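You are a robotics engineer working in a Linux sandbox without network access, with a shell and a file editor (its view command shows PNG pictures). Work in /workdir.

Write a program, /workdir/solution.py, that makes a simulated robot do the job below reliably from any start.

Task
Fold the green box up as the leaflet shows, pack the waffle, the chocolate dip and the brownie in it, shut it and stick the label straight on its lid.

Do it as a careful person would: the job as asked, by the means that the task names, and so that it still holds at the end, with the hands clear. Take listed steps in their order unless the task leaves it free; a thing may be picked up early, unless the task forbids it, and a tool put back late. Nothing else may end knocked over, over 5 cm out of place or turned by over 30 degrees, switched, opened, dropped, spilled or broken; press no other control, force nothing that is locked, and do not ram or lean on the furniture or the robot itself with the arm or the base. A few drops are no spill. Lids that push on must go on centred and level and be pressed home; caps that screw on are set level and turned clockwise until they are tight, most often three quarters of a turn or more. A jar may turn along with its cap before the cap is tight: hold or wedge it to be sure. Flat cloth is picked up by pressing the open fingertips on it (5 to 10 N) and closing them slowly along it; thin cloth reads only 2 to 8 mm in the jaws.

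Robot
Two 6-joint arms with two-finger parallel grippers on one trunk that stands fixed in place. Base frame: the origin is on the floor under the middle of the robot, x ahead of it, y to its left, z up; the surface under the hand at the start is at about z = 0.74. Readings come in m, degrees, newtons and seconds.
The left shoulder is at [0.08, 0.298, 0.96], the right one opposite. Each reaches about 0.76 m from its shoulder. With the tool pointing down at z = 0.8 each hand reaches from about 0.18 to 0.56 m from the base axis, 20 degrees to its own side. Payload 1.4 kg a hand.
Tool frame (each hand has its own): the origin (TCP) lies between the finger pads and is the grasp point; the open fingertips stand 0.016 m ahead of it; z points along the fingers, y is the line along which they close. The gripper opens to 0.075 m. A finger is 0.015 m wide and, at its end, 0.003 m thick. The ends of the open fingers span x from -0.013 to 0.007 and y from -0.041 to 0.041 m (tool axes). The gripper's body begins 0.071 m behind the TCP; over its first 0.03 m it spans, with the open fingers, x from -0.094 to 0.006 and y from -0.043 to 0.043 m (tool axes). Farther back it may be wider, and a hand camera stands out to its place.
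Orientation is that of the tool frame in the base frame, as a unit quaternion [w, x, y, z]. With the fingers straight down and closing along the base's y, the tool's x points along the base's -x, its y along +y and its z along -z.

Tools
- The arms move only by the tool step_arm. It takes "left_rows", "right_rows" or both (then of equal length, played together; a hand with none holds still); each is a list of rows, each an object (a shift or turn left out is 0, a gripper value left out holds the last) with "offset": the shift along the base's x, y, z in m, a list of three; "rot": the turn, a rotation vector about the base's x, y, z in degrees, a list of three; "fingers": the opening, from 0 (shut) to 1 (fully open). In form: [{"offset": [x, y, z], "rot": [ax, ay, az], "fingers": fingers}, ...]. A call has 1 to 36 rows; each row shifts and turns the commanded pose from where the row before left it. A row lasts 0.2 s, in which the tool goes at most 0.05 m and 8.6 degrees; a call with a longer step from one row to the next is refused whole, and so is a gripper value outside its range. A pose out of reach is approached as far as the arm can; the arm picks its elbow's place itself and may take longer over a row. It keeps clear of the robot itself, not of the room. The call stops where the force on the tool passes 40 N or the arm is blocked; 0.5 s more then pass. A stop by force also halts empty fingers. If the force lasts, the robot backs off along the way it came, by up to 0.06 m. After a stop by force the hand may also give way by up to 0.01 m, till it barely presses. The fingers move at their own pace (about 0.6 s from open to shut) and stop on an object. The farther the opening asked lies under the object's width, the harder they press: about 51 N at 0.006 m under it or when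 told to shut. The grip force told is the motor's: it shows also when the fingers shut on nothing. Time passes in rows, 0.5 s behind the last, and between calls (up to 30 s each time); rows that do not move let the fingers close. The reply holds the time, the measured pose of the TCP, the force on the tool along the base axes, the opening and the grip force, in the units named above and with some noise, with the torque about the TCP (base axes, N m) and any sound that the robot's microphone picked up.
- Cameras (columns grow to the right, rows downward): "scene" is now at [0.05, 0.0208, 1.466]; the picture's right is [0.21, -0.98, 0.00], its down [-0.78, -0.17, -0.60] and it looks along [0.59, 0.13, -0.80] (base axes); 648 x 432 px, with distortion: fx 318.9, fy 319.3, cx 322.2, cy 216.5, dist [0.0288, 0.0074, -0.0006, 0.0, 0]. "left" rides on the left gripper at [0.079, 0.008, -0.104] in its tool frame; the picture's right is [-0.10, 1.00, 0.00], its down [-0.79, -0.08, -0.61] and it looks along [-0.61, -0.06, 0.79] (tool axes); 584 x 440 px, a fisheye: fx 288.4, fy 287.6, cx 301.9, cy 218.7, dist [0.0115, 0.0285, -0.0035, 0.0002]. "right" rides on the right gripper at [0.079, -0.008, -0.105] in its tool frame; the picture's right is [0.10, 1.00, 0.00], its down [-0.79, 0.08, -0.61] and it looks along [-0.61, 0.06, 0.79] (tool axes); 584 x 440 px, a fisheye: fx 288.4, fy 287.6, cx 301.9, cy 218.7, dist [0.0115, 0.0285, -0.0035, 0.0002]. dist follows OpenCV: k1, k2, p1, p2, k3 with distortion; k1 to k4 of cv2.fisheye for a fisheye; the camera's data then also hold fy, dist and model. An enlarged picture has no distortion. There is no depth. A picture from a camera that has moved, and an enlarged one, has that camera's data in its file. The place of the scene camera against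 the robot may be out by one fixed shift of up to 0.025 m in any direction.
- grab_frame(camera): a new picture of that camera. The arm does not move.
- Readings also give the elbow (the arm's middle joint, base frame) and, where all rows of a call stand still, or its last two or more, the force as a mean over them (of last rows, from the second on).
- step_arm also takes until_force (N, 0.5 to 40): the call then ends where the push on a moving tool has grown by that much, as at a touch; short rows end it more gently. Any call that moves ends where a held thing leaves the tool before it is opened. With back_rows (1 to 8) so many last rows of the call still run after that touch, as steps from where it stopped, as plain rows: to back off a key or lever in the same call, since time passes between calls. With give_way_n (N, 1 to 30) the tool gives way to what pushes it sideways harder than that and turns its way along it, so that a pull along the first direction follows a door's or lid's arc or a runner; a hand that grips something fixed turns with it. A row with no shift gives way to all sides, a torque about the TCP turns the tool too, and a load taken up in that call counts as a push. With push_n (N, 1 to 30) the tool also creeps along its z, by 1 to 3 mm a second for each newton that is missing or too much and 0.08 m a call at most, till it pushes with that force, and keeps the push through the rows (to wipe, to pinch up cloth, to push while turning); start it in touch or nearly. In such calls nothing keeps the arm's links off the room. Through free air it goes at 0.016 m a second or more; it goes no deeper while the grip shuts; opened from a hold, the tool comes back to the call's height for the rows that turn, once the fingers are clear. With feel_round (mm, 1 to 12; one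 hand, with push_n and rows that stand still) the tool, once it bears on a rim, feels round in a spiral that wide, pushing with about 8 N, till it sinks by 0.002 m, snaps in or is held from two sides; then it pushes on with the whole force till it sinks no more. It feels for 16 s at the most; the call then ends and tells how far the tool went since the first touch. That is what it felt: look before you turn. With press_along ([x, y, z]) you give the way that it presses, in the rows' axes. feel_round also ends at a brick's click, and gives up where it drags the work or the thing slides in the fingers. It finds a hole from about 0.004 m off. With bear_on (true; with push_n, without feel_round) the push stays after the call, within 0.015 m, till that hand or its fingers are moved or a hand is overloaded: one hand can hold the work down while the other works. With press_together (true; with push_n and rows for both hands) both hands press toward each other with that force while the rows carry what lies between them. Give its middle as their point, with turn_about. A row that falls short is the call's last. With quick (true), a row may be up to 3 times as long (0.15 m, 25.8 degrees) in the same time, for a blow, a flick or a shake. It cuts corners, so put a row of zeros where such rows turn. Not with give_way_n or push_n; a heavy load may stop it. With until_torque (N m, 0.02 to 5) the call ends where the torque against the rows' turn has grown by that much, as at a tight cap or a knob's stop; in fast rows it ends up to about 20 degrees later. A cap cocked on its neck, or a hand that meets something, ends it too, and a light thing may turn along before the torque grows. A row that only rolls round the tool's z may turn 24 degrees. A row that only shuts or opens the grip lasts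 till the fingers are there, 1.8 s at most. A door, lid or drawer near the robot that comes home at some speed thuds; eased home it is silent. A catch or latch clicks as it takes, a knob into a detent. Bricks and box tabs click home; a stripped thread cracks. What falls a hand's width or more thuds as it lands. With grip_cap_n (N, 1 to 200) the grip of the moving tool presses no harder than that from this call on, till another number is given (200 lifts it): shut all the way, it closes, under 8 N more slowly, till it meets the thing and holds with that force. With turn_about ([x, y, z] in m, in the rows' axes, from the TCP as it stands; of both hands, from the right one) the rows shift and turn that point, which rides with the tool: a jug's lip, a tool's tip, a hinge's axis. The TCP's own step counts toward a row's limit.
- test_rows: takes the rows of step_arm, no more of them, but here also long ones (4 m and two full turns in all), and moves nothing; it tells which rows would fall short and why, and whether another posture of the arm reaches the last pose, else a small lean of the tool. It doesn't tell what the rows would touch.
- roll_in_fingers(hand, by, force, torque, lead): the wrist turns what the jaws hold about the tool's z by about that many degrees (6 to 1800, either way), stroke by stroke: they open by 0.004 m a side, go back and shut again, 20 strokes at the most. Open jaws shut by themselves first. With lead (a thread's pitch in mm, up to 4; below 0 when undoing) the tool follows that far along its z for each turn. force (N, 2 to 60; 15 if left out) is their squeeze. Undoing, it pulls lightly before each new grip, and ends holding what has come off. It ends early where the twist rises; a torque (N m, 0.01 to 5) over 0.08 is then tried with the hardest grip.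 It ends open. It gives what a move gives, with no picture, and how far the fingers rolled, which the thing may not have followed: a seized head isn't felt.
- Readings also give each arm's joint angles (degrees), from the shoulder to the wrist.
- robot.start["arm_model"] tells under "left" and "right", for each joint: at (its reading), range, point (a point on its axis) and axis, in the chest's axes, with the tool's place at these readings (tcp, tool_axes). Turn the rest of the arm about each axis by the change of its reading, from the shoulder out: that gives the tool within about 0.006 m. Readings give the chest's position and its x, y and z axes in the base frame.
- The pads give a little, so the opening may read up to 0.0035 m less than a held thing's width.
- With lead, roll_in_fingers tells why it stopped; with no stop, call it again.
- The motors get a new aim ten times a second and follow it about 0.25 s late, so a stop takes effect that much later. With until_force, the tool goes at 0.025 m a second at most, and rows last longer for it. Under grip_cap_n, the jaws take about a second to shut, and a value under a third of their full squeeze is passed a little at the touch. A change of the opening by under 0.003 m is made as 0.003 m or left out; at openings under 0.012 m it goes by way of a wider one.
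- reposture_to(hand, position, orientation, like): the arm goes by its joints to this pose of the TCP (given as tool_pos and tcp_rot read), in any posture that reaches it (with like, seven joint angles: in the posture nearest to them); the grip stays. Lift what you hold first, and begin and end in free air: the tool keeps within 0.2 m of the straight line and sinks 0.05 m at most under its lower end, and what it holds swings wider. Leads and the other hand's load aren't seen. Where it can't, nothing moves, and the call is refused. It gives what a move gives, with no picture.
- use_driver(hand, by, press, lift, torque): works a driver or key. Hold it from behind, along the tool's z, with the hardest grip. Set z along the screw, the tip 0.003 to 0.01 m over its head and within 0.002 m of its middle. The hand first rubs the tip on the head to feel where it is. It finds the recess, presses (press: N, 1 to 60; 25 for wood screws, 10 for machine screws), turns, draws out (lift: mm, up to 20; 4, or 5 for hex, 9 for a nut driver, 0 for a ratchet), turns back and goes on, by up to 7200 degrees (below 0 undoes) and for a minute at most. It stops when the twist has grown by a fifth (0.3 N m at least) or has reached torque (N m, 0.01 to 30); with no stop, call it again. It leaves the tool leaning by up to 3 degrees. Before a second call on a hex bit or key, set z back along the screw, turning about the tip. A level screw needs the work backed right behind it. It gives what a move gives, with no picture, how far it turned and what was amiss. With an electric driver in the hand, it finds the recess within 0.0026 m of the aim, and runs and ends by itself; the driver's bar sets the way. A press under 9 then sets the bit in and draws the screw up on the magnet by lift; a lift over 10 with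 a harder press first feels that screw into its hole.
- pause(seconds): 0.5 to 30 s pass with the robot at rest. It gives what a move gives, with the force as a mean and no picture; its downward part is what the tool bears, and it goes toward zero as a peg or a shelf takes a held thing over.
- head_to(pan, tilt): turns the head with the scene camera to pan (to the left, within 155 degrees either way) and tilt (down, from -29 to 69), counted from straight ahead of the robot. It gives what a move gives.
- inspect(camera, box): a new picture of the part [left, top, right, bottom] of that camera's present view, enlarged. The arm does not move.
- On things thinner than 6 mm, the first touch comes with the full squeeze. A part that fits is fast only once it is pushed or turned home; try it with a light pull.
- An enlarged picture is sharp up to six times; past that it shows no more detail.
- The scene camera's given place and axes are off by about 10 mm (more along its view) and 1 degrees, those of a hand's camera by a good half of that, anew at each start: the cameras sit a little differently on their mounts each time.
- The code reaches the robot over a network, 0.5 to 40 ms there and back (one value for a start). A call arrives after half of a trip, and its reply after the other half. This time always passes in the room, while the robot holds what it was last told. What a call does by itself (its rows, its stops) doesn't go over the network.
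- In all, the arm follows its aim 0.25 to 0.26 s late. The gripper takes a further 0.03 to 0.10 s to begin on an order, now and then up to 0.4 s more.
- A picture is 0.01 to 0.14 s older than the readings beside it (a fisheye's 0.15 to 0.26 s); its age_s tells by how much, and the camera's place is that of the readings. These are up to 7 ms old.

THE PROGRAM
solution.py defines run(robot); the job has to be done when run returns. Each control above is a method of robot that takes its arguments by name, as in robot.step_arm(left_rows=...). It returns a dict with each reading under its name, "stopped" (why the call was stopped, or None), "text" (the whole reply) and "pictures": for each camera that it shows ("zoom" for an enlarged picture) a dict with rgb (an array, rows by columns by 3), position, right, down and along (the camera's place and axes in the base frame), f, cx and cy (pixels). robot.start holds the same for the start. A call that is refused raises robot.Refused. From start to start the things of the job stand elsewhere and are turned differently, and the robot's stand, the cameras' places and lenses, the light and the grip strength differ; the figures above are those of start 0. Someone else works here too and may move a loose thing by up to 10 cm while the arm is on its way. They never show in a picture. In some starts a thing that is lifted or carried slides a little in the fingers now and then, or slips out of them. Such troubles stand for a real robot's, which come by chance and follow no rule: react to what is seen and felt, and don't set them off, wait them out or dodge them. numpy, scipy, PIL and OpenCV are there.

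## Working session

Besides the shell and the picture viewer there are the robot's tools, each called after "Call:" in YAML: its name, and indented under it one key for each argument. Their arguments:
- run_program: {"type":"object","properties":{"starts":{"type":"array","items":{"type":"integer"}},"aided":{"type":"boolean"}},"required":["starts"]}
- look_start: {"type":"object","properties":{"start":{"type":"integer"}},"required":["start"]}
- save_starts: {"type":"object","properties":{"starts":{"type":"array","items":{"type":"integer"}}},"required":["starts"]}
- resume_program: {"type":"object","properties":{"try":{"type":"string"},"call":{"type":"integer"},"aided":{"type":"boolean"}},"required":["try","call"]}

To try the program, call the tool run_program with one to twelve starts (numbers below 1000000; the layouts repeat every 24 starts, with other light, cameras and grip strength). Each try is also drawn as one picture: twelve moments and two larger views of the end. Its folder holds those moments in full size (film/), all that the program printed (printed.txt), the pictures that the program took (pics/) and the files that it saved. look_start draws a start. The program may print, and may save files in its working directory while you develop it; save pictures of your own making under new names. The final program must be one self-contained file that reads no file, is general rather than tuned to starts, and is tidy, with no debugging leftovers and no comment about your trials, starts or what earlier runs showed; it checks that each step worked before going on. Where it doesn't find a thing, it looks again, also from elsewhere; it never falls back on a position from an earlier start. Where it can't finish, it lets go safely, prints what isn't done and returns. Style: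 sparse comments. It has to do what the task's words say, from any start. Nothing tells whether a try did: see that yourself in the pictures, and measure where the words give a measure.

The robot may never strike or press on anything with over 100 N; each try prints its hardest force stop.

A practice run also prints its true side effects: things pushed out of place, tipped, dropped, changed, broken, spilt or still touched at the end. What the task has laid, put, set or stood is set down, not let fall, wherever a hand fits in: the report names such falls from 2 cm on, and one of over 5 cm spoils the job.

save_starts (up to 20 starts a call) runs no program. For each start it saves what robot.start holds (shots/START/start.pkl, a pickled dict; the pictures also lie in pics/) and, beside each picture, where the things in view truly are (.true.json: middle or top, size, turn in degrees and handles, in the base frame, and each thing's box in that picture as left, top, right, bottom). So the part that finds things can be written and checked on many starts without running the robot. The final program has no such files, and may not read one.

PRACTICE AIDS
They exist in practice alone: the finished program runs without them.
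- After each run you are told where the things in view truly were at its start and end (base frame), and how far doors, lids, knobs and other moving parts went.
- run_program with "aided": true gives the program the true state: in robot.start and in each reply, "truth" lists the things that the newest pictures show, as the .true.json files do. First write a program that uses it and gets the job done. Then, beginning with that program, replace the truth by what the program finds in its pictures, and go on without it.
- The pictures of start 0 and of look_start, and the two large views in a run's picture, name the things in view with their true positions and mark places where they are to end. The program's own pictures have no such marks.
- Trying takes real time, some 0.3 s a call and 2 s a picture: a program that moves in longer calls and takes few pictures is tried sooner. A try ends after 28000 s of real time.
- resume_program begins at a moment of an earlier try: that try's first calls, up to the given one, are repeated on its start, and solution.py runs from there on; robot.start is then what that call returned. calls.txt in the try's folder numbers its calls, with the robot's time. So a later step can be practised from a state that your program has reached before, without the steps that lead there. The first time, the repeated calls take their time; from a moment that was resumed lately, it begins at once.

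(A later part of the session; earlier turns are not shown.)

```bash
cd /workdir && wc -l src/*.py exp/eye.py exp/dev.py && cat src/20_arm.py
```

```text
   148 src/00_head.py
   180 src/10_model.py
   393 src/20_arm.py
   129 src/30_calib.py
   183 src/35_see.py
   114 src/36_things.py
   195 src/50_job.py
   144 src/52_watch.py
    55 src/55_slide.py
   175 src/56_food.py
    84 src/57_layout.py
   363 src/60_fold.py
   170 src/70_lid.py
   147 src/75_label.py
   230 src/80_main.py
     2 src/90_run.py
    45 exp/eye.py
   105 exp/dev.py
  2862 total
# ---------------------------------------------------------------- arms

class Trouble(Exception):
    pass


class Stopped(Trouble):
    pass


FRICTION = np.radians([0.15, 1.1, 0.85, 0.6, 0.65, 0.55])
PLAY = np.radians([-0.12, -0.06, 0.02, -0.05, -0.14, -0.2])
SAG = np.radians([0.0, 0.04, 0.05, 0.5, 0.1, 0.04])
SOFTNESS = 1 / np.array([80.0, 80.0, 80.0, 10.5, 10.5, 10.5])
OPEN = 0.075
TIP = np.array([0.0, 0.0, 0.016])
PALM = np.array([0.0, 0.0, -0.071])
HAND = np.array([(x, y * s, z) for s in (-1, 1) for x, y, z in (
    (0, 40, 16), (7, 58, -60), (-94, 43, -71), (-94, 43, -101), (94, 22, -92), (94, 22, -120))]) / 1000
FINGER = np.array([(x, y, 16 - b) for b in range(0, 88, 4) for x in np.linspace(7, -8 - b, 6) for y in (0, 3 + b / 4)]) / 1000
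# Balls that stand for the hand: place in the tool frame, then the radius kept from the trunk and from the other arm.
BALLS = np.array([(0, 0, 0, -58, 17), (3, 38, 12, -54, 5), (3, -38, 12, -54, 5), (-45, 0, -86, 1, 15),
                  (-85, 35, -86, -31, 16), (-85, -35, -86, -31, 16), (0, 35, -86, -33, 8), (0, -35, -86, -33, 8),
                  (79, 0, -104, -39, 14), (-44, 0, -140, -35, 31), (40, 0, -120, -53, 10),
                  (0, 0, 0, -25, 34), (0, 0, 0, -19, 46), (0, 0, 0, -5, 51)]) / 1000


# Balls that enclose the hand: place in the tool frame and radius.
HULL = np.array([(x, y, -90, 23) for x in (-74, -44, -14) for y in (-24, 24)]
                + [(-44, 0, -128, 36), (-44, 0, -165, 36), (79, 0, -106, 23), (40, 0, -120, 14)]
                + [(x, y * s, z, r) for s in (-1, 1) for x, y, z, r in ((0, 30, 6, 12), (-8, 30, -22, 15), (-14, 30, -50, 18), (-46, 30, -56, 16))]) / 1000


def beyond(a, b):
    return np.hypot(np.maximum(a, 0), np.maximum(b, 0)) + np.minimum(np.maximum(a, b), 0)


class Arm:
    """One arm: what it was told, where its motors are, and where the tool then truly is."""

    def __init__(self, start, hand):
        self.hand = hand
        self.side = -1 if hand == "left" else 1
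        self.chain = Chain(start, hand)
        self.told = read_pose(start, hand)
        self.q = read_joints(start, hand)
        self.aim = self.q.copy()
        self.way = np.zeros(6)
        self.trim = np.zeros(6)
        self.load = np.zeros(3)
        self.contact = TIP
        self.cargo = np.zeros((0, 3))
        self.strain = np.zeros(6)
        self.offsets = np.zeros(6)
        self.base = np.eye(4)
        self.mount = inv(self.told) @ View(start["pictures"][hand]).T
        self.goal = self.true_pose(self.q)
        self.read(start)

    def read(self, reply):
        self.q = self.chain.ik(read_pose(reply, self.hand), read_joints(reply, self.hand))[0]
        self.force = np.array(reply[self.hand + "_wrist_force"], float)
        self.width, self.squeeze = reply[self.hand + "_grip_width"], reply[self.hand + "_grasp_force"]

    def gravity(self, q):
        T, P, A = self.chain.frames(q)
        links = [((P[1] + P[2]) / 2, 1.5), ((P[2] + P[3]) / 2, 1.0), ((P[3] + P[4]) / 2, 0.45),
                 ((P[4] + P[5]) / 2, 0.4), (apply(T, [-0.04, 0, -0.09]), 0.75)]
        places = np.array([p for p, _ in links])
        weights = 9.81 * np.array([m for _, m in links])
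        torque = np.zeros(6)
        for i in range(1, 6):
            lever = weights[i - 1:] @ (places[i - 1:] - P[i])
            torque[i] = A[i, 1] * lever[0] - A[i, 0] * lever[1]
        return torque

    def flex(self, q, way):
        return SAG * (self.gravity(q) - self.strain) + PLAY * way

    def true_pose(self, q):
        return self.base @ self.chain.fk(q + self.offsets + self.flex(q, self.way))

    @property
    def T(self):
        return self.true_pose(self.q)

    @property
    def lag(self):
        return apply(self.goal, TIP) - apply(self.T, TIP)

    def solve(self, T, q):
        """Motor angles that put the tool at T, and by how much they miss it."""
        goal = inv(self.base) @ T
        for _ in range(2):
            shift = self.offsets + SAG * self.gravity(q)
            q, miss = self.chain.ik(goal, q + shift, (-0.06, -0.06))
            q = q - shift
        over = np.maximum(self.chain.low + 0.02 - q, q - self.chain.high + 0.02).max()
        return np.clip(q, self.chain.low, self.chain.high), max(miss, 0.15 * over)

    def command(self):
        q = self.aim + (FRICTION - PLAY) * self.way + self.trim + (SOFTNESS + SAG) * self.strain
        return self.chain.fk(np.clip(q, self.chain.low, self.chain.high))

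    def step_to(self, T, load, ease=2.0):
        """The command that brings the tool to T and has it push there with the force `load`."""
        q, miss = self.solve(T, self.aim)
        if miss > 0.001:
            q = self.nearest(T, self.aim, 0.35)
            d, a = gap(self.true_pose(q), T)
            if d > 0.012 or a > 20:
                raise Trouble("a place is out of the %s arm's reach" % self.hand)
        strain = self.chain.jacobian(q)[1].T @ np.r_[load, np.cross(T[:3, :3] @ self.contact, load)]
        change = q - self.aim + 0.5 * SOFTNESS * (strain - self.strain)
        self.way = np.clip(self.way + np.clip(change / np.radians(0.1), -ease, ease), -1, 1)
        self.trim = self.trim * np.exp(-np.abs(q - self.aim) / np.radians(8))
        self.aim, self.goal, self.load, self.strain = q, T, load, strain
        return self.command()

    def correct(self):
        """Shift the command so that joints stuck short of their aim get there."""
        error = self.aim - PLAY * self.way + SAG * self.strain - self.q
        off = np.abs(error) > np.radians([0.08, 0.08, 0.08, 0.2, 0.2, 0.4])
        turning = off & (error * self.way < 0.5 * np.abs(error))
        self.trim = np.clip(self.trim + np.where(off, error, 0) * np.where(turning, 0.0, 1.0), -0.03, 0.03)
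        self.trim = np.where(turning, 0.5 * self.trim - 0.15 * FRICTION * np.sign(error), self.trim)
        self.way = np.where(off, np.sign(error), self.way)
        return self.command()

    def eased(self, T, axis, elbow=50):
        """T, leaned about this axis through the fingertips as far as it takes to keep the elbow bent."""
        tip, start = apply(T, TIP), np.r_[self.aim[0], 0.9, 1.3, 0.7, self.aim[4:]]
        for lean in range(0, 40, 2):
            leaned = hinge(tip, axis, np.radians(lean)) @ T
            q, miss = self.solve(leaned, start)
            if miss < 0.001 and q[2] > np.radians(elbow):
                break
        return leaned

    def nearest(self, T, q, shy=1.0):
        """Motor angles well inside their ranges that bring the tool to T's place, turned as nearly like it as can be."""
        shift = self.offsets + SAG * self.gravity(q)
        margin = shy * np.radians([[3, 3, 26, 5, 4, 3], [3, 3, 4, 7, 4, 3]]) + [shift, -shift]
        return self.chain.ik(inv(self.base) @ T, q + shift, margin, 0.03)[0] - shift

    def route(self, stops):
        """Joint angles along straight lines through free air, bent where the joints can't follow them."""
        path, A = [self.aim], self.goal
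        for B in stops:
            last, turns = self.nearest(B, self.posture(B)), path[-1:]
            for T in line(A, B, 0.04, 7.0):
                turns.append(self.nearest(T, turns[-1]))
            if np.abs(turns[-1] - last).max() > 0.2 or np.abs(np.diff(turns, axis=0)).max() > 0.35:
                turns = np.linspace(path[-1], last, int(np.abs(last - path[-1]).max() / 0.1) + 2)
            path += list(turns[1:])
            A = self.true_pose(path[-1])
        return path[1:]

    def posture(self, T):
        """A first guess at the joints for T."""
        x, y, _ = T[:3, 3] - 0.15 * T[:3, 2] - self.chain.points[0]
        turn = np.arctan2(y, x)
        out, across = rz(np.degrees(turn))[:, :2].T @ T[:3, 2]
        q = np.r_[self.side * turn, 0.7, 1.5, 0.9 - np.arctan2(out, -T[2, 2]), np.arccos(self.side * across), 0]
        R = self.chain.fk(q)[:3, :3].T @ T[:3, :3]
        q[5] = self.side * np.arctan2(R[1, 0], R[0, 0])
        return self.chain.ik(T, np.clip(q, self.chain.low, self.chain.high))[0]

    def balls(self, q):
        T, P, _ = self.chain.frames(q)
        return np.r_[apply(T, BALLS[:-3, :3]), P[3:5], [(3 * P[3] + P[2]) / 4]]

    def hull(self, q):
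        """Centres and radii of balls that enclose the hand and the forearm."""
        T, P, A = self.chain.frames(q)
        arm = [P[4] - self.side * d * A[4] for d in (0, 0.025, 0.05)] + [P[3] + k * (P[2] - P[3]) for k in (0, 0.2, 0.4)]
        return np.r_[apply(T, HULL[:, :3]), arm, apply(T, self.cargo)], np.r_[HULL[:, 3], [0.036] * 3, [0.046] * 3, [0.012] * len(self.cargo)]

    def room(self, q, obstacles):
        centres, radii = self.hull(q)
        return obstacles.query(centres)[0] - radii

    def comfort(self, T, q=None):
        """Joints for T, and the least room (degrees or mm) to the joints' ends, the trunk and the table."""
        q, miss = self.solve(T, self.posture(T) if q is None else q)
        if miss > 0.001:
            return q, -10 - 1000 * miss
        x, y, z = self.balls(q).T
        trunk = np.minimum(beyond(x - 0.224, z - 0.911), beyond(np.hypot(x - 0.065, np.abs(y) - 0.3) - 0.118, z - 1.064))
        joints = np.degrees(np.minimum(q - self.chain.low, self.chain.high - q)) - [0, 0, 25, 0, 12, 0]
        return q, min(joints.min(), 1000 * (trunk - BALLS[:, 3]).min() - 10, 1000 * (z[-3:].min() - TABLE) - 45,
                      1000 * (apply(T, HAND[np.abs(HAND[:, 2]) > 0.05])[:, 2].min() - TABLE) - 3)

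    def restart(self, reply):
        """After a stop the robot aims at where the arm is."""
        self.told, self.aim = read_pose(reply, self.hand), self.q.copy()
        self.way, self.trim, self.strain, self.load = np.zeros(6), np.zeros(6), np.zeros(6), np.zeros(3)
        self.goal = self.T

    def reaches(self, poses, q=None):
        q = self.aim if q is None else q
        for T in poses:
            q, miss = self.solve(T, q)
            if miss > 0.001:
                return None
        return q


def line(A, B, step=0.03, turn=6.0):
    d, a = gap(A, B)
    n = int(max(1, np.ceil(d / step), np.ceil(a / turn)))
    return [blend(A, B, (i + 1) / n) for i in range(n)]


def through(A, poses, step=0.03, turn=6.0):
    path = []
    for B in poses:
        path += line(A, B, step, turn)
        A = B
    return path


def ramp(points, steps):
    """These tuples of numbers joined up, with no change larger than `steps`; the first is left out."""
    return [p for a, b in zip(points, points[1:]) for p in np.linspace(a, b, int(np.abs(np.subtract(b, a) / steps).max()) + 2)[1:]]


def shifted(T, d):
    return pose(T[:3, 3] + d, T[:3, :3])


def raised(T, dz):
    return shifted(T, [0, 0, dz])


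def lifted(T, clear):
    """T, raised till all of the hand is this high over the table."""
    return raised(T, max(0.0, TABLE + clear - apply(T, HAND)[:, 2].min()))


SHORTFALL = re.compile(r"(left|right) hand out of reach.*?\(row (\d+):.*?short by ([\d.]+) m and ([\d.]+) deg")


def as_row(A, B, fingers):
    row = {"offset": (B[:3, 3] - A[:3, 3]).tolist(), "rot": np.degrees(logm(B[:3, :3] @ A[:3, :3].T)).tolist()}
    return row if fingers is None else {**row, "fingers": float(fingers)}


class Rig:
    """The robot: plays paths of true tool poses on either or both arms."""

    def __init__(self, robot):
        self.robot = robot
        self.left, self.right = self.arms = [Arm(robot.start, hand) for hand in HANDS]
        self.reply = robot.start
        self.clicks = 0
        self.adrift = set()

    def other(self, arm):
        return self.right if arm is self.left else self.left

    def apart(self, joints):
        """The room between the two arms, with these joints for either."""
        left, right = (arm.balls(joints.get(arm, arm.aim)) for arm in self.arms)
        return (np.linalg.norm(left[:, None] - right, axis=-1) - BALLS[:, 4, None] - BALLS[:, 4]).min()

    def take(self, reply):
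        self.reply = reply
        self.clicks += sum(row.count("click") for row in reply["text"].splitlines() if row.startswith("heard"))
        for arm in self.arms:
            arm.read(reply)

    def send(self, commands, skips=8, **options):
        """commands: {arm: [(commanded pose, fingers), ...]}, all equally long. Rows that fall short are skipped."""
        tracks = {arm: [(arm.told, None)] for arm in commands}
        for stage in zip(*commands.values()):
            gaps = [gap(track[-1][0], T) for track, (T, _) in zip(tracks.values(), stage)]
            n = int(max(max(1, np.ceil(d / 0.049), np.ceil(a / 8.4)) for d, a in gaps))
            for track, (T, fingers) in zip(tracks.values(), stage):
                track += [(blend(track[-1][0], T, (i + 1) / n), fingers) for i in range(n)]
        total = len(track) - 1
        count = min(total, 36)
        self.take(self.robot.step_arm(**{arm.hand + "_rows": [as_row(A, *b) for (A, _), b in zip(track, track[1:count + 1])]
                                         for arm, track in tracks.items()}, **options))
        if self.reply["stopped"]:
            self.adrift |= {*HANDS}
        if "left the tool" in (self.reply["stopped"] or "") and skips:
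            row = min(int(re.search(r"row (\d+)", self.reply["stopped"] + " row 1")[1]), total)
            rest = {arm: tracks[arm][row:] if arm in tracks else [(arm.told, None)] * (total + 1 - row) for arm in self.arms}
            for arm in self.arms:
                arm.told = read_pose(self.reply, arm.hand)
            return self.send(rest, skips - 1, **options)
        if self.reply["stopped"]:
            why, holding = self.reply["stopped"], {arm: (arm.goal, 0.8 * arm.load) for arm in self.arms if arm not in commands}
            for arm in self.arms:
                arm.restart(self.reply)
            for arm, (T, load) in holding.items():
                if load.any():
                    self.play({arm: [T] * 3}, loads={arm: load})
            raise Stopped(why)
        short = {hand: (int(row), 1000 * float(d) + float(a)) for hand, row, d, a in SHORTFALL.findall(self.reply["text"])}
        self.adrift |= {*short}
        count = min([count] + [row for row, _ in short.values()])
        for arm, track in tracks.items():
            before, arm.told = track[count - 1][0], track[count][0]
            if arm.hand in short:
                arm.told = blend(arm.told, before, min(1.0, short[arm.hand][1] / (gap(before, arm.told) @ np.array([1000, 1]) + 0.01)))
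        if short and not skips:
            for arm in commands:
                arm.restart(self.reply)
                arm.told = tracks[arm][count - 1][0]
            raise Stopped("the arms can't follow a path")
        if count < total:
            self.send({arm: track[count + 1:] for arm, track in tracks.items()}, skips - bool(short), **options)

    def find_aim(self, arm):
        """After a stop the robot's aim is not quite known; it lies midway between where small swings to either side end."""
        if arm.hand in self.adrift:
            ends, swing = [], 1.5 * FRICTION + 0.005
            self.adrift.discard(arm.hand)
            for ways in ((-1, -1, 1, 1), (-1, -1)):
                self.send({arm: [(arm.chain.fk(arm.aim + way * swing), None) for way in ways]})
                ends.append(arm.q)
            note("aim", arm.hand, 1000 * (arm.chain.fk(np.mean(ends, 0) - swing)[:3, 3] - arm.told[:3, 3]), gap(arm.chain.fk(np.mean(ends, 0) - swing), arm.told)[1])
            arm.told, arm.aim = arm.chain.fk(np.mean(ends, 0) - swing), arm.q.copy()
            arm.way, arm.trim = -np.ones(6), np.zeros(6)

    def allowed(self, moves):
        """Whether the robot finds room between its own parts for these moves (arm, pose, load), one after the other."""
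        twins, rows = {arm: copy(arm) for arm in self.arms}, {hand + "_rows": [] for hand in HANDS}
        for mover, T, load in moves:
            for arm, twin in twins.items():
                before = twin.told
                if arm is mover:
                    twin.aim = twin.nearest(T, twin.posture(T))
                    with suppress(Trouble):
                        twin.told = twin.step_to(T, np.asarray(load, float))
                rows[arm.hand + "_rows"].append(as_row(before, twin.told, None))
        text = self.robot.test_rows(**rows)["text"]
        if "would" in text: note("tested", text[:300].replace("\n", " "))
        return "other arm" not in text and "robot's body" not in text

    def play(self, paths, fingers=None, loads={}, ease=2.0, **options):
        """paths: {arm: [true poses]}, one pose a row; the shorter one waits at its end. Loads change evenly."""
        n = max(len(p) for p in paths.values())
        commands, before = {}, [dict(vars(arm)) for arm in self.arms]
        for arm in {*paths, *loads}:
            path = list(paths.get(arm, [arm.goal]))
            path += path[-1:] * (n - len(path))
            f = fingers.get(arm) if isinstance(fingers, dict) else fingers if arm in paths else None
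            forces = np.linspace(arm.load, np.asarray(loads.get(arm, arm.load), float), n + 1)[1:]
            try:
                steps = [arm.step_to(T, load, ease) for T, load in zip(path, forces)]
            except Trouble:
                for each, state in zip(self.arms, before):
                    vars(each).update(state)
                raise
            commands[arm] = list(zip(steps, f if np.ndim(f) else [f] * n))
        self.send(commands, **options)

    def bear(self, loads, rows=4):
        self.play({arm: [arm.goal] * rows for arm in loads}, loads=loads)

    def settle(self, arms, tolerance=0.001, tries=4):
        for _ in range(tries):
            late = [arm for arm in arms if gap(arm.T, arm.goal)[0] > tolerance]
            if not late:
                break
            self.send({arm: [(arm.correct(), None)] * 2 for arm in late})

    def insist(self, arm, tolerance, newtons, tries=6):
        """Pushes harder, up to this force, till the fingertips are at their goal; False if they don't get there."""
        for _ in range(tries):
            if np.linalg.norm(arm.lag) < tolerance:
                break
            J = arm.chain.jacobian(arm.q)[1][:3]
            load = arm.load + 0.6 * np.linalg.solve(J * SOFTNESS @ J.T, arm.lag)
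            self.bear({arm: load * min(1.0, newtons / np.linalg.norm(load))}, 2)
        return np.linalg.norm(arm.lag) < tolerance

    def go(self, goals, fingers=None, step=0.035, turn=6.5, tolerance=None, **options):
        """goals: {arm: pose or list of poses}, joined by straight lines."""
        paths = {arm: through(arm.goal, g if isinstance(g, list) else [g], step, turn) for arm, g in goals.items()}
        self.play(paths, fingers, **options)
        if tolerance:
            self.settle(list(goals), tolerance)

    def grip(self, arm, fingers, **options):
        for _ in range(3):
            before = arm.width
            self.send({arm: [(arm.told, fingers)] * 3}, **options)
            if abs(arm.width - before) < 0.002 or abs(arm.width - fingers * OPEN) < 0.004:
                break
```

```bash
cd /workdir && cat src/00_head.py src/10_model.py src/50_job.py
```

```text
import re
from contextlib import suppress
from copy import copy
from itertools import chain, islice, product

import numpy as np
import cv2
from scipy.ndimage import map_coordinates
from scipy.optimize import least_squares, minimize
from scipy.spatial import cKDTree
from scipy.spatial.transform import Rotation

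HANDS = ("left", "right")
TABLE = 0.74


# ---------------------------------------------------------------- geometry

def unit(v):
    v = np.asarray(v, float)
    return v / (np.linalg.norm(v) + 1e-12)


def expm(w):
    return cv2.Rodrigues(np.asarray(w, float))[0]


def logm(R):
    return Rotation.from_matrix(R).as_rotvec()


def rx(deg):
    return expm([np.radians(deg), 0, 0])


def ry(deg):
    return expm([0, np.radians(deg), 0])


def rz(deg):
    return expm([0, 0, np.radians(deg)])


def pose(p=(0, 0, 0), R=None):
    T = np.eye(4)
    T[:3, 3] = p
    if R is not None:
        T[:3, :3] = R
    return T


def inv(T):
    return pose(-T[:3, :3].T @ T[:3, 3], T[:3, :3].T)


def apply(T, P):
    return np.asarray(P, float) @ T[:3, :3].T + T[:3, 3]


def hinge(point, axis, rad):
    R = expm(np.asarray(axis, float) * rad)
    return pose(point - R @ point, R)


def blend(A, B, s):
    turn = logm(B[:3, :3] @ A[:3, :3].T)
    return pose(A[:3, 3] + s * (B[:3, 3] - A[:3, 3]), expm(s * turn) @ A[:3, :3])


def gap(A, B):
    return np.linalg.norm(B[:3, 3] - A[:3, 3]), np.degrees(np.linalg.norm(logm(B[:3, :3] @ A[:3, :3].T)))


def polar(degrees, radius):
    return radius * np.cos(np.radians(degrees)), radius * np.sin(np.radians(degrees))


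def tan(degrees):
    return np.tan(np.radians(degrees))


def wrap(deg):
    return (deg + 180.0) % 360.0 - 180.0


def yaw_of(T):
    return np.degrees(np.arctan2(T[1, 0], T[0, 0]))


def read_pose(reply, hand):
    w, x, y, z = reply[hand + "_tcp_rot"]
    return pose(reply[hand + "_tool_pos"], Rotation.from_quat([x, y, z, w]).as_matrix())


DOWN = np.diag([-1.0, 1.0, -1.0])
REAL_JOINTS = [0, 1, 3, 4, 5, 6]


def read_joints(reply, hand):
    return np.radians(np.array(reply[hand + "_joint angles"], float)[REAL_JOINTS])


class Chain:
    """Kinematics of one arm, in the base frame."""

    def __init__(self, start, hand):
        m = start["arm_model"][hand]
        chest = pose(start["chest position"], np.array(start["chest axes"], float).T)
        self.zero = np.radians(np.array(m["at"], float)[REAL_JOINTS])
        self.low, self.high = np.radians(np.array(m["range"], float)[REAL_JOINTS]).T
        self.points = apply(chest, np.array(m["point"], float)[REAL_JOINTS])
        self.axes = np.array([chest[:3, :3] @ unit(a) for a in np.array(m["axis"], float)[REAL_JOINTS]])
        R = Rotation.from_matrix(np.array(m["tool_axes"], float).T).as_matrix()
        self.home = chest @ pose(m["tcp"], R)

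    def frames(self, q):
        T, points, axes = np.eye(4), np.zeros((6, 3)), np.zeros((6, 3))
        for i in range(6):
            points[i] = T[:3, :3] @ self.points[i] + T[:3, 3]
            axes[i] = T[:3, :3] @ self.axes[i]
            T = T @ hinge(self.points[i], self.axes[i], q[i] - self.zero[i])
        return T @ self.home, points, axes

    def fk(self, q):
        return self.frames(q)[0]

    def jacobian(self, q):
        T, points, axes = self.frames(q)
        return T, np.vstack([np.cross(axes, T[:3, 3] - points).T, axes.T])

    def ik(self, goal, q, margin=(0.0, 0.0), stiff=0.15):
        low, high = self.low + margin[0], self.high - margin[1]
        q = np.array(q, float)
        weight = np.array([1, 1, 1, stiff, stiff, stiff])
        for _ in range(40):
            T, J = self.jacobian(q)
            e = np.r_[goal[:3, 3] - T[:3, 3], logm(goal[:3, :3] @ T[:3, :3].T)] * weight
            J = J * weight[:, None]
            for _ in range(3):
                dq = np.linalg.solve(J.T @ J + 2e-5 * np.eye(6), J.T @ e)
                stuck = ((q <= low) & (dq < 0)) | ((q >= high) & (dq > 0))
                if not stuck.any():
                    break
                J[:, stuck] = 0
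            before, q = q, np.clip(q + dq * min(1.0, 0.35 / (np.abs(dq).max() + 1e-9)), low, high)
            if np.abs(q - before).max() < 5e-5:
                break
        return q, np.abs(e).max()
# ---------------------------------------------------------------- the box
# Box frame: origin in the middle of its floor, x to its right, y toward the lid, z up.

def mirrored(points, sx=1, sy=1):
    return [(sx * x, sy * y) for x, y in points][::sx * sy]


def box_panels():
    """name: (parent, point on the crease, axis of folding, outline), in mm on the flat blank."""
    ear = [(100, 65), (152.5, 65), (156.3, 68.8), (156.3, 110.7), (131, 125), (100, 127)]
    wing = [(92.2, 132.7), (101.5, 133.7), (110.5, 137.5), (120.3, 144.3), (131.5, 155.5), (143, 171),
            (150.3, 182.5), (150.3, 221.5), (92.2, 242.5)]
    corner = [(87, 249.1), (87, 289), (85, 297.5), (79.5, 305.5), (73.5, 309.2), (65, 311)]
    notch = [(-11, -129.3), (-9.5, -123.6), (-5.5, -119.6), (0, -118.1), (5.5, -119.6), (9.5, -123.6), (11, -129.3)]

    def rect(x0, x1, y0, y1):
        return [(x0, y0), (x1, y0), (x1, y1), (x0, y1)]

    panels = {
        "floor": (None, (0, 0), (1, 0), rect(-103.3, 103.3, -61.6, 61.6)),
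        "front": ("floor", (0, -61.6), (-1, 0), [(-100, -129.3)] + notch + [(100, -129.3), (100, -61.6), (-100, -61.6)]),
        "back": ("floor", (0, 61.6), (1, 0), rect(-100, 100, 61.6, 129.7)),
        "lid": ("back", (0, 129.7), (1, 0), rect(-92.2, 92.2, 129.7, 249.1)),
        "tuck": ("lid", (0, 249.1), (1, 0), corner + mirrored(corner, -1)),
    }
    for s, side in ((-1, "L"), (1, "R")):
        axis = (0, -s)
        panels["fear" + side] = ("front", (100 * s, 0), axis, mirrored(ear, s, -1))
        panels["bear" + side] = ("back", (100 * s, 0), axis, mirrored(ear, s))
        panels["wing" + side] = ("lid", (92.2 * s, 0), axis, mirrored(wing, s))
        panels["outer" + side] = ("floor", (103.3 * s, 0), axis, mirrored(rect(103.3, 171.3, -62.7, 62.7), s))
        panels["top" + side] = ("outer" + side, (171.3 * s, 0), axis, mirrored(rect(171.3, 178.1, -58.2, 58.2), s))
        panels["inner" + side] = ("top" + side, (178.1 * s, 0), axis,
                                  mirrored([(178.1, -58.2), (242.5, -55.5), (242.5, 55.5), (178.1, 58.2)], s))
    return {name: (parent, np.array([*point, 0]) / 1000, np.array([*axis, 0.0]),
                   np.array([(x, y, 0) for x, y in outline]) / 1000)
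            for name, (parent, point, axis, outline) in panels.items()}


PANELS = box_panels()
CREASES = [name for name in PANELS if name != "floor"]
CARD = 0.0016


def panel_poses(T, angles):
    """With its back wall half raised, the box may have rocked back till the lid lies on the table."""
    poses = {}
    if angles.get("rocked"):
        T = T @ hinge(*PANELS["back"][1:3], -np.radians(angles["back"]))
    for name, (parent, point, axis, _) in PANELS.items():
        poses[name] = T if parent is None else poses[parent] @ hinge(point, axis, np.radians(angles.get(name, 0.0)))
    return poses


def inside(outline, P):
    x, y = P[:, 0, None], P[:, 1, None]
    a, b = outline, np.roll(outline, -1, 0)
    dy = np.where(b[:, 1] == a[:, 1], 1e-12, b[:, 1] - a[:, 1])
    crossing = ((a[:, 1] > y) != (b[:, 1] > y)) & (x < a[:, 0] + (y - a[:, 1]) * (b[:, 0] - a[:, 0]) / dy)
    return crossing.sum(1) % 2 == 1


def edge_samples(step=0.005):
    """Points along every panel's outline: place, direction, panel, and whether it is a cut edge."""
    points, tangents, owners = [], [], []
    for k, (_, _, _, outline) in enumerate(PANELS.values()):
        for a, b in zip(outline, np.roll(outline, -1, 0)):
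            n = int(round(np.linalg.norm(b - a) / step))
            for i in range(n):
                points.append(a + (b - a) * (i + 0.5) / n)
                tangents.append(unit(b - a))
                owners.append(k)
    points, tangents = np.array(points), np.array(tangents)
    outward = np.cross(tangents, [0, 0, 1.0])
    cut = ~np.any([inside(p[3], points + 0.001 * outward) for p in PANELS.values()], 0)
    open_edge = ~np.any([inside(p[3], points + 0.006 * outward) for p in PANELS.values()], 0)
    return points, tangents, outward, np.array(owners), cut, open_edge


EDGE_POINT, EDGE_ALONG, EDGE_OUT, EDGE_OWNER, EDGE_CUT, EDGE_OPEN = edge_samples()
UPRIGHT = {name: 0.0 if name.startswith(("lid", "tuck", "wing")) else 90.0 for name in CREASES}
SHUT = dict.fromkeys(CREASES, 90.0)


def mm(*values):
    return np.array(values, float) / 1000


def grid(xs, ys):
    return np.array([(x, y, 0) for x in xs for y in ys], float)


def face_samples(outline, step=0.008):
    P = grid(*(np.linspace(a + 2e-4, b - 2e-4, int((b - a) / step) + 2) for a, b in zip(outline.min(0)[:2], outline.max(0)[:2])))
    return P[inside(outline, P)]


FACES = {name: face_samples(panel[3]) for name, panel in PANELS.items()}


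def box_points(B, angles):
    return np.concatenate([apply(T, FACES[name]) for name, T in panel_poses(B, angles).items()])


# ---------------------------------------------------------------- cameras

class View:
    """A picture with its camera; T maps camera axes (right, down, along) to the base frame."""

    def __init__(self, picture):
        self.rgb = np.asarray(picture["rgb"])
        R = np.array([picture["right"], picture["down"], picture["along"]], float).T
        self.T = pose(picture["position"], Rotation.from_matrix(R).as_matrix())
        self.f = np.array([picture["f"], picture.get("fy", picture["f"])], float)
        self.c = np.array([picture["cx"], picture["cy"]], float)
        self.model = picture.get("model")
        self.dist = np.array(picture.get("dist", np.zeros(5)), float)
        self.size = np.array(self.rgb.shape[1::-1])
        smooth = cv2.GaussianBlur(self.rgb.astype(np.float32), (0, 0), 0.7)
        table = self.table_colour(smooth)
        self.grey = table.mean()
        balanced = smooth * self.grey / table
        r, g, b = np.moveaxis(np.where(smooth > 249, balanced.max(-1, keepdims=True), balanced), -1, 0)
        self.light = (r + g + b) / 3
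        self.green = g - (r + b) / 2
        self.greenness = np.minimum(g - r, 1.6 * (g - b)) / (g + 12)
        self.warmth = np.minimum(r - b, 2.5 * (r - g)) / (r + b + 20)
        self.yellowness = (g - b) / (g + b + 10)

    def table_colour(self, rgb):
        """The table is plain grey, so it shows the camera's colour cast."""
        pixels = self.project(grid(np.arange(0.3, 0.8, 0.01), np.arange(-0.55, 0.55, 0.01)) + [0, 0, TABLE])
        x, y = pixels[self.within(pixels)].astype(int).T
        colours = np.r_[rgb[y, x], np.full((9, 3), 128, np.float32)]
        r, g, b = colours.T
        return np.median(colours[(g >= 0.6 * np.percentile(g, 80)) & (g < 1.14 * np.maximum(r, b)) & (r < 1.6 * b)], 0)

    def project(self, P, T=None):
        T = self.T if T is None else T
        d = (np.asarray(P, float) - T[:3, 3]) @ T[:3, :3]
        k = self.dist
        if self.model == "fisheye":
            r = np.hypot(d[..., 0], d[..., 1]) + 1e-12
            t = np.minimum(np.arctan2(r, d[..., 2]), 1.7)
            m = d[..., :2] * (t * (1 + t**2 * (k[0] + t**2 * (k[1] + t**2 * (k[2] + t**2 * k[3])))) / r)[..., None]
        else:
            m = d[..., :2] / np.maximum(d[..., 2:], 1e-3)
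            if self.model:
                x, y = m[..., 0], m[..., 1]
                r2 = np.minimum(x * x + y * y, 3.0)
                s = 1 + r2 * (k[0] + r2 * (k[1] + r2 * k[4]))
                m = np.stack([x * s + 2 * k[2] * x * y + k[3] * (r2 + 2 * x * x),
                              y * s + k[2] * (r2 + 2 * y * y) + 2 * k[3] * x * y], -1)
        return m * self.f + self.c

    def rays(self, pixels):
        m = ((np.asarray(pixels, float) - self.c) / self.f).reshape(-1, 1, 2)
        if self.model == "fisheye":
            m = cv2.fisheye.undistortPoints(m, np.eye(3), self.dist[:4])
        elif self.model:
            m = cv2.undistortPoints(m, np.eye(3), self.dist)
        d = np.c_[m.reshape(-1, 2), np.ones(len(m))] @ self.T[:3, :3].T
        return d / np.linalg.norm(d, axis=1, keepdims=True)

    def on_plane(self, pixels, z):
        d = self.rays(pixels)
        return self.T[:3, 3] + d * ((z - self.T[2, 3]) / np.minimum(d[:, 2], -1e-3))[:, None]

    def within(self, pixels, border=3):
        ok = np.all((pixels > border) & (pixels < self.size - 1 - border), -1)
        if self.model == "fisheye":
            ok &= np.linalg.norm((pixels - self.c) / self.f, axis=-1) < 1.02
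        return ok

    def sample(self, layer, pixels):
        return map_coordinates(layer, [pixels[..., 1], pixels[..., 0]], order=1, mode="nearest")


def nudge(T, x):
    return pose(T[:3, 3] + x[:3], expm(x[3:6]) @ T[:3, :3])
# ---------------------------------------------------------------- the job

HEAD_TILT = 57


def tool(tip, along, camera):
    """Tool pose with the fingertips at tip, the fingers along `along` and the camera's side toward `camera`."""
    z = unit(along)
    x = unit(np.asarray(camera, float) - z * np.dot(camera, z))
    R = np.array([x, np.cross(z, x), z]).T
    return pose(np.asarray(tip, float) - R @ TIP, R)


class Cell(Rig):
    """The robot with its cameras."""

    def __init__(self, robot):
        super().__init__(robot)
        self.scene_fix = np.eye(4)
        self.B = None
        self.angles = dict.fromkeys(CREASES, 0.0)
        self.locked, self.packed, self.food, self.misses = set(), set(), {}, {}
        self.flat = {"wingL", "wingR", "tuck"}
        self.attempt, self.unseen = 0, ()

    def force(self, *newtons):
        return self.B[:3, :3] @ np.array(newtons, float)

    def rest_pose(self, arm):
        return pose([0.24, -0.47 * arm.side, 0.99], rz(-25 * arm.side) @ DOWN)

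    def obstacles(self):
        return cKDTree(box_points(self.B, self.angles))

    def transit(self, arm, first, last):
        """Poses from here to `first`, and on to `last` by a way that keeps the arm off the box and the other arm."""
        if self.B is None:
            return [arm.true_pose(q) for q in arm.route([first, last])]
        obstacles = self.obstacles()
        A, C = first[:3, 3], last[:3, 3]
        near, out = min(A[0], C[0], self.B[0, 3]), -arm.side * max(-arm.side * A[1], -arm.side * C[1])
        ways = [[]] + [[pose([max(near - back, 0.28), out - arm.side * wide, max(A[2], C[2]) + up], blend(first, last, s)[:3, :3])]
                       for back, wide, up in ((0.03, 0, 0), (0.07, 0.04, 0.02), (0.11, 0.09, 0.04)) for s in (1, 0)]
        ways += [[shifted(first, [-back, 0, up]), shifted(last, [-back, 0, up])] for back, up in ((0.04, 0.03), (0, 0.07), (-0.05, 0))]
        ways += [[shifted(last, [ahead, -arm.side * 0.12, 0])] for ahead in (0, 0.05)]
        inner = min(A, C, key=lambda p: np.linalg.norm(p - self.B[:3, 3]))

        def beside(wide, back, up, s):
            return pose(np.maximum(inner + self.force(arm.side * wide, -back, up), [0.28, -1, 0]), blend(first, last, s)[:3, :3])

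        ways += [[beside(wide, back, up, s)] for back, up in ((0.07, 0), (0.12, 0.02)) for wide in (0.1, 0.17, 0.03) for s in (0.5, inner is C)]
        for x in np.random.default_rng(0).uniform((0.2, 0, 0, 0, 0.04, 0.02, 0), (0.36, 0.12, 0.06, 1, 0.18, 0.12, 0.04), (30, 7)):
            ways.append([beside(*x[:4]), beside(*x[4:], inner is C)][::1 if inner is C else -1])
        best = -np.inf, None
        for via in ways:
            path = arm.route([first, *via, last])
            start = np.argmin([gap(arm.true_pose(q), first) @ np.array([1, 0.001]) for q in path])
            rooms = np.array([np.r_[arm.room(q, obstacles), self.apart({arm: q}) + 0.01] for q in path[start:]])
            spare = (rooms - np.minimum(0.018, np.minimum(rooms[0], rooms[-1]) - 0.004)).min()
            best = max(best, (spare, path), key=lambda b: b[0])
            if spare >= 0:
                break
        self.trace_route(arm, [w is via for w in ways].index(True), best[0], rooms)
        return [arm.true_pose(q) for q in best[1]]

    def park(self, arms=None, fingers=None):
        try:
            self.play({arm: self.transit(arm, lifted(arm.goal, 0.16), self.rest_pose(arm)) for arm in arms or self.arms}, fingers)
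            for arm in arms or self.arms:
                self.find_aim(arm)
        except Trouble:
            for arm in arms or self.arms:
                self.unwind(arm)

    def unwind(self, arm):
        """Lifts a hand that can't follow its path, and has the robot take it to rest by its joints."""
        T = self.rest_pose(arm)
        with suppress(Trouble):
            self.send({arm: [(shifted(arm.told, [0.02, 0, 0.1]), None)]})
        with suppress(self.robot.Refused):
            x, y, z, w = Rotation.from_matrix(T[:3, :3]).as_quat()
            self.take(self.robot.reposture_to(hand=arm.hand, position=T[:3, 3].tolist(), orientation=[w, x, y, z],
                                              like=np.insert(np.degrees(arm.posture(T)), 2, 0).tolist()))
        arm.restart(self.reply)

    def approach(self, arm, T, fingers, clear=0.11, tolerance=0.0015):
        """Up, across at a height of `clear` over the table, and down to T, slowly at the end."""
        path = self.transit(arm, lifted(arm.goal, clear), lifted(raised(T, 0.025), clear))
        self.play({arm: path}, fingers, {arm: np.zeros(3)})
        self.find_aim(arm)
        self.play({arm: line(path[-1], raised(T, 0.025), 0.04, 7) + line(raised(T, 0.025), T, 0.006)})
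        if tolerance:
            self.settle([arm], tolerance)

    def release(self, arm, opening=0.022, back=0.09):
        """Takes the load off, opens the jaws a little more and draws the hand back along the fingers."""
        arm.contact = TIP
        self.play({arm: [arm.T] * 3}, loads={arm: np.zeros(3)})
        if opening:
            self.grip(arm, min(1.0, (arm.width + opening) / OPEN), grip_cap_n=200)
        self.go({arm: arm.goal @ pose([0, 0, -back])})

    def retire(self, arm):
        """Lets go of what this hand holds, unless it is at rest, and takes it out of the way."""
        if gap(arm.goal, self.rest_pose(arm))[0] > 0.03:
            with suppress(Trouble):
                self.release(arm)
            self.park([arm])

    def trying(self, step, *args):
        """Does a step; where it is stopped or out of reach, the hands that made it draw back."""
        busy = [arm for arm in args if isinstance(arm, Arm)] or self.arms
        try:
            step(*args)
            return True
        except Trouble as trouble:
            note("trying", trouble)
            for arm in busy:
                for back in (0.06, 0.03):
                    with suppress(Trouble):
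                        self.release(arm, 0.012, back)
                        break
            return False

    def scene(self):
        view = View(self.robot.grab_frame(camera="scene")["pictures"]["scene"])
        view.T = self.scene_fix @ view.T
        return view

    def zoom(self, points, margin=12):
        """An enlarged scene picture of these points."""
        pixels = self.wide.project(points)
        low = np.maximum(pixels.min(0) - margin, 0)
        high = np.minimum(pixels.max(0) + margin, self.wide.size - 1)
        view = View(self.robot.inspect(camera="scene", box=[int(v) for v in (*low, *high)])["pictures"]["zoom"])
        view.T = self.scene_fix @ view.T
        return view

    def hand_view(self, arm):
        view = View(self.robot.grab_frame(camera=arm.hand)["pictures"][arm.hand])
        view.T = arm.T @ arm.mount
        return view

    def sight_poses(self, arm, B):
        """Varied poses from which the hand's camera sees the blank."""
        rng = np.random.default_rng(3)
        middle = apply(B, mm(0, 50, 0))
        poses = []
        for roll in (-75, -50, -25, 0, 0, 25, 50, 75, 95):
            for _ in range(300):
                R = (rx(arm.side * rng.uniform(-5, 50)) @ ry(rng.uniform(-40, 15))
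                     @ rz(arm.side * (roll + rng.uniform(-12, 12))) @ DOWN)
                T = pose([rng.uniform(0.28, 0.48), -arm.side * rng.uniform(-0.06, 0.2), rng.uniform(0.865, 0.90)], R)
                eye = T @ arm.mount
                look = eye[:3, 2]
                spot = eye[:3, 3] + look * (TABLE - eye[2, 3]) / min(look[2], -0.01)
                if (look[2] < -0.55 and eye[2, 3] > 0.9 and np.linalg.norm(spot - middle) < 0.15
                        and arm.reaches(line(poses[-1] if poses else self.rest_pose(arm), T, 0.1, 25)) is not None):
                    poses.append(T)
                    break
        return poses

    def sights_of_blank(self, arm, B):
        sights = []
        for T in self.sight_poses(arm, B):
            self.play({arm: line(arm.goal, T, 0.045, 7.5) + [T]})
            view = self.hand_view(arm)
            seen = camera_from_blank(view, B)
            if seen is not None:
                sights.append((arm.q.copy(), arm.way.copy(), seen, view))
        self.park([arm])
        return sights

    def calibrate(self):
        """Uses the flat blank as a target for all three cameras; it has to lie still till they have all seen it."""
        self.park(fingers=1.0)
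        for self.pan in (0, 0, 12, -12):
            self.robot.head_to(pan=self.pan, tilt=HEAD_TILT)
            self.wide = self.scene()
            B = find_blank(self.wide)
            scene_in_blank = camera_from_blank(self.wide, B)
            if scene_in_blank is None:
                continue
            sights = {arm: self.sights_of_blank(arm, B) for arm in self.arms}
            note("sights", [len(s) for s in sights.values()])
            if min(map(len, sights.values())) >= 4 and gap(B, find_blank(self.scene())) @ np.array([1, 0.002]) < 0.016:
                break
        else:
            raise Trouble("the flat box was not found")
        tips = {arm: fingertips([s[3] for s in sights[arm]], arm.mount) for arm in self.arms}
        self.B = calibrate(self.arms, sights, tips, scene_in_blank, self.wide.T, B)
        self.correct_scene(self.B @ scene_in_blank @ inv(self.wide.T))

    def correct_scene(self, T):
        self.scene_fix, self.wide.T = T @ self.scene_fix, T @ self.wide.T
```

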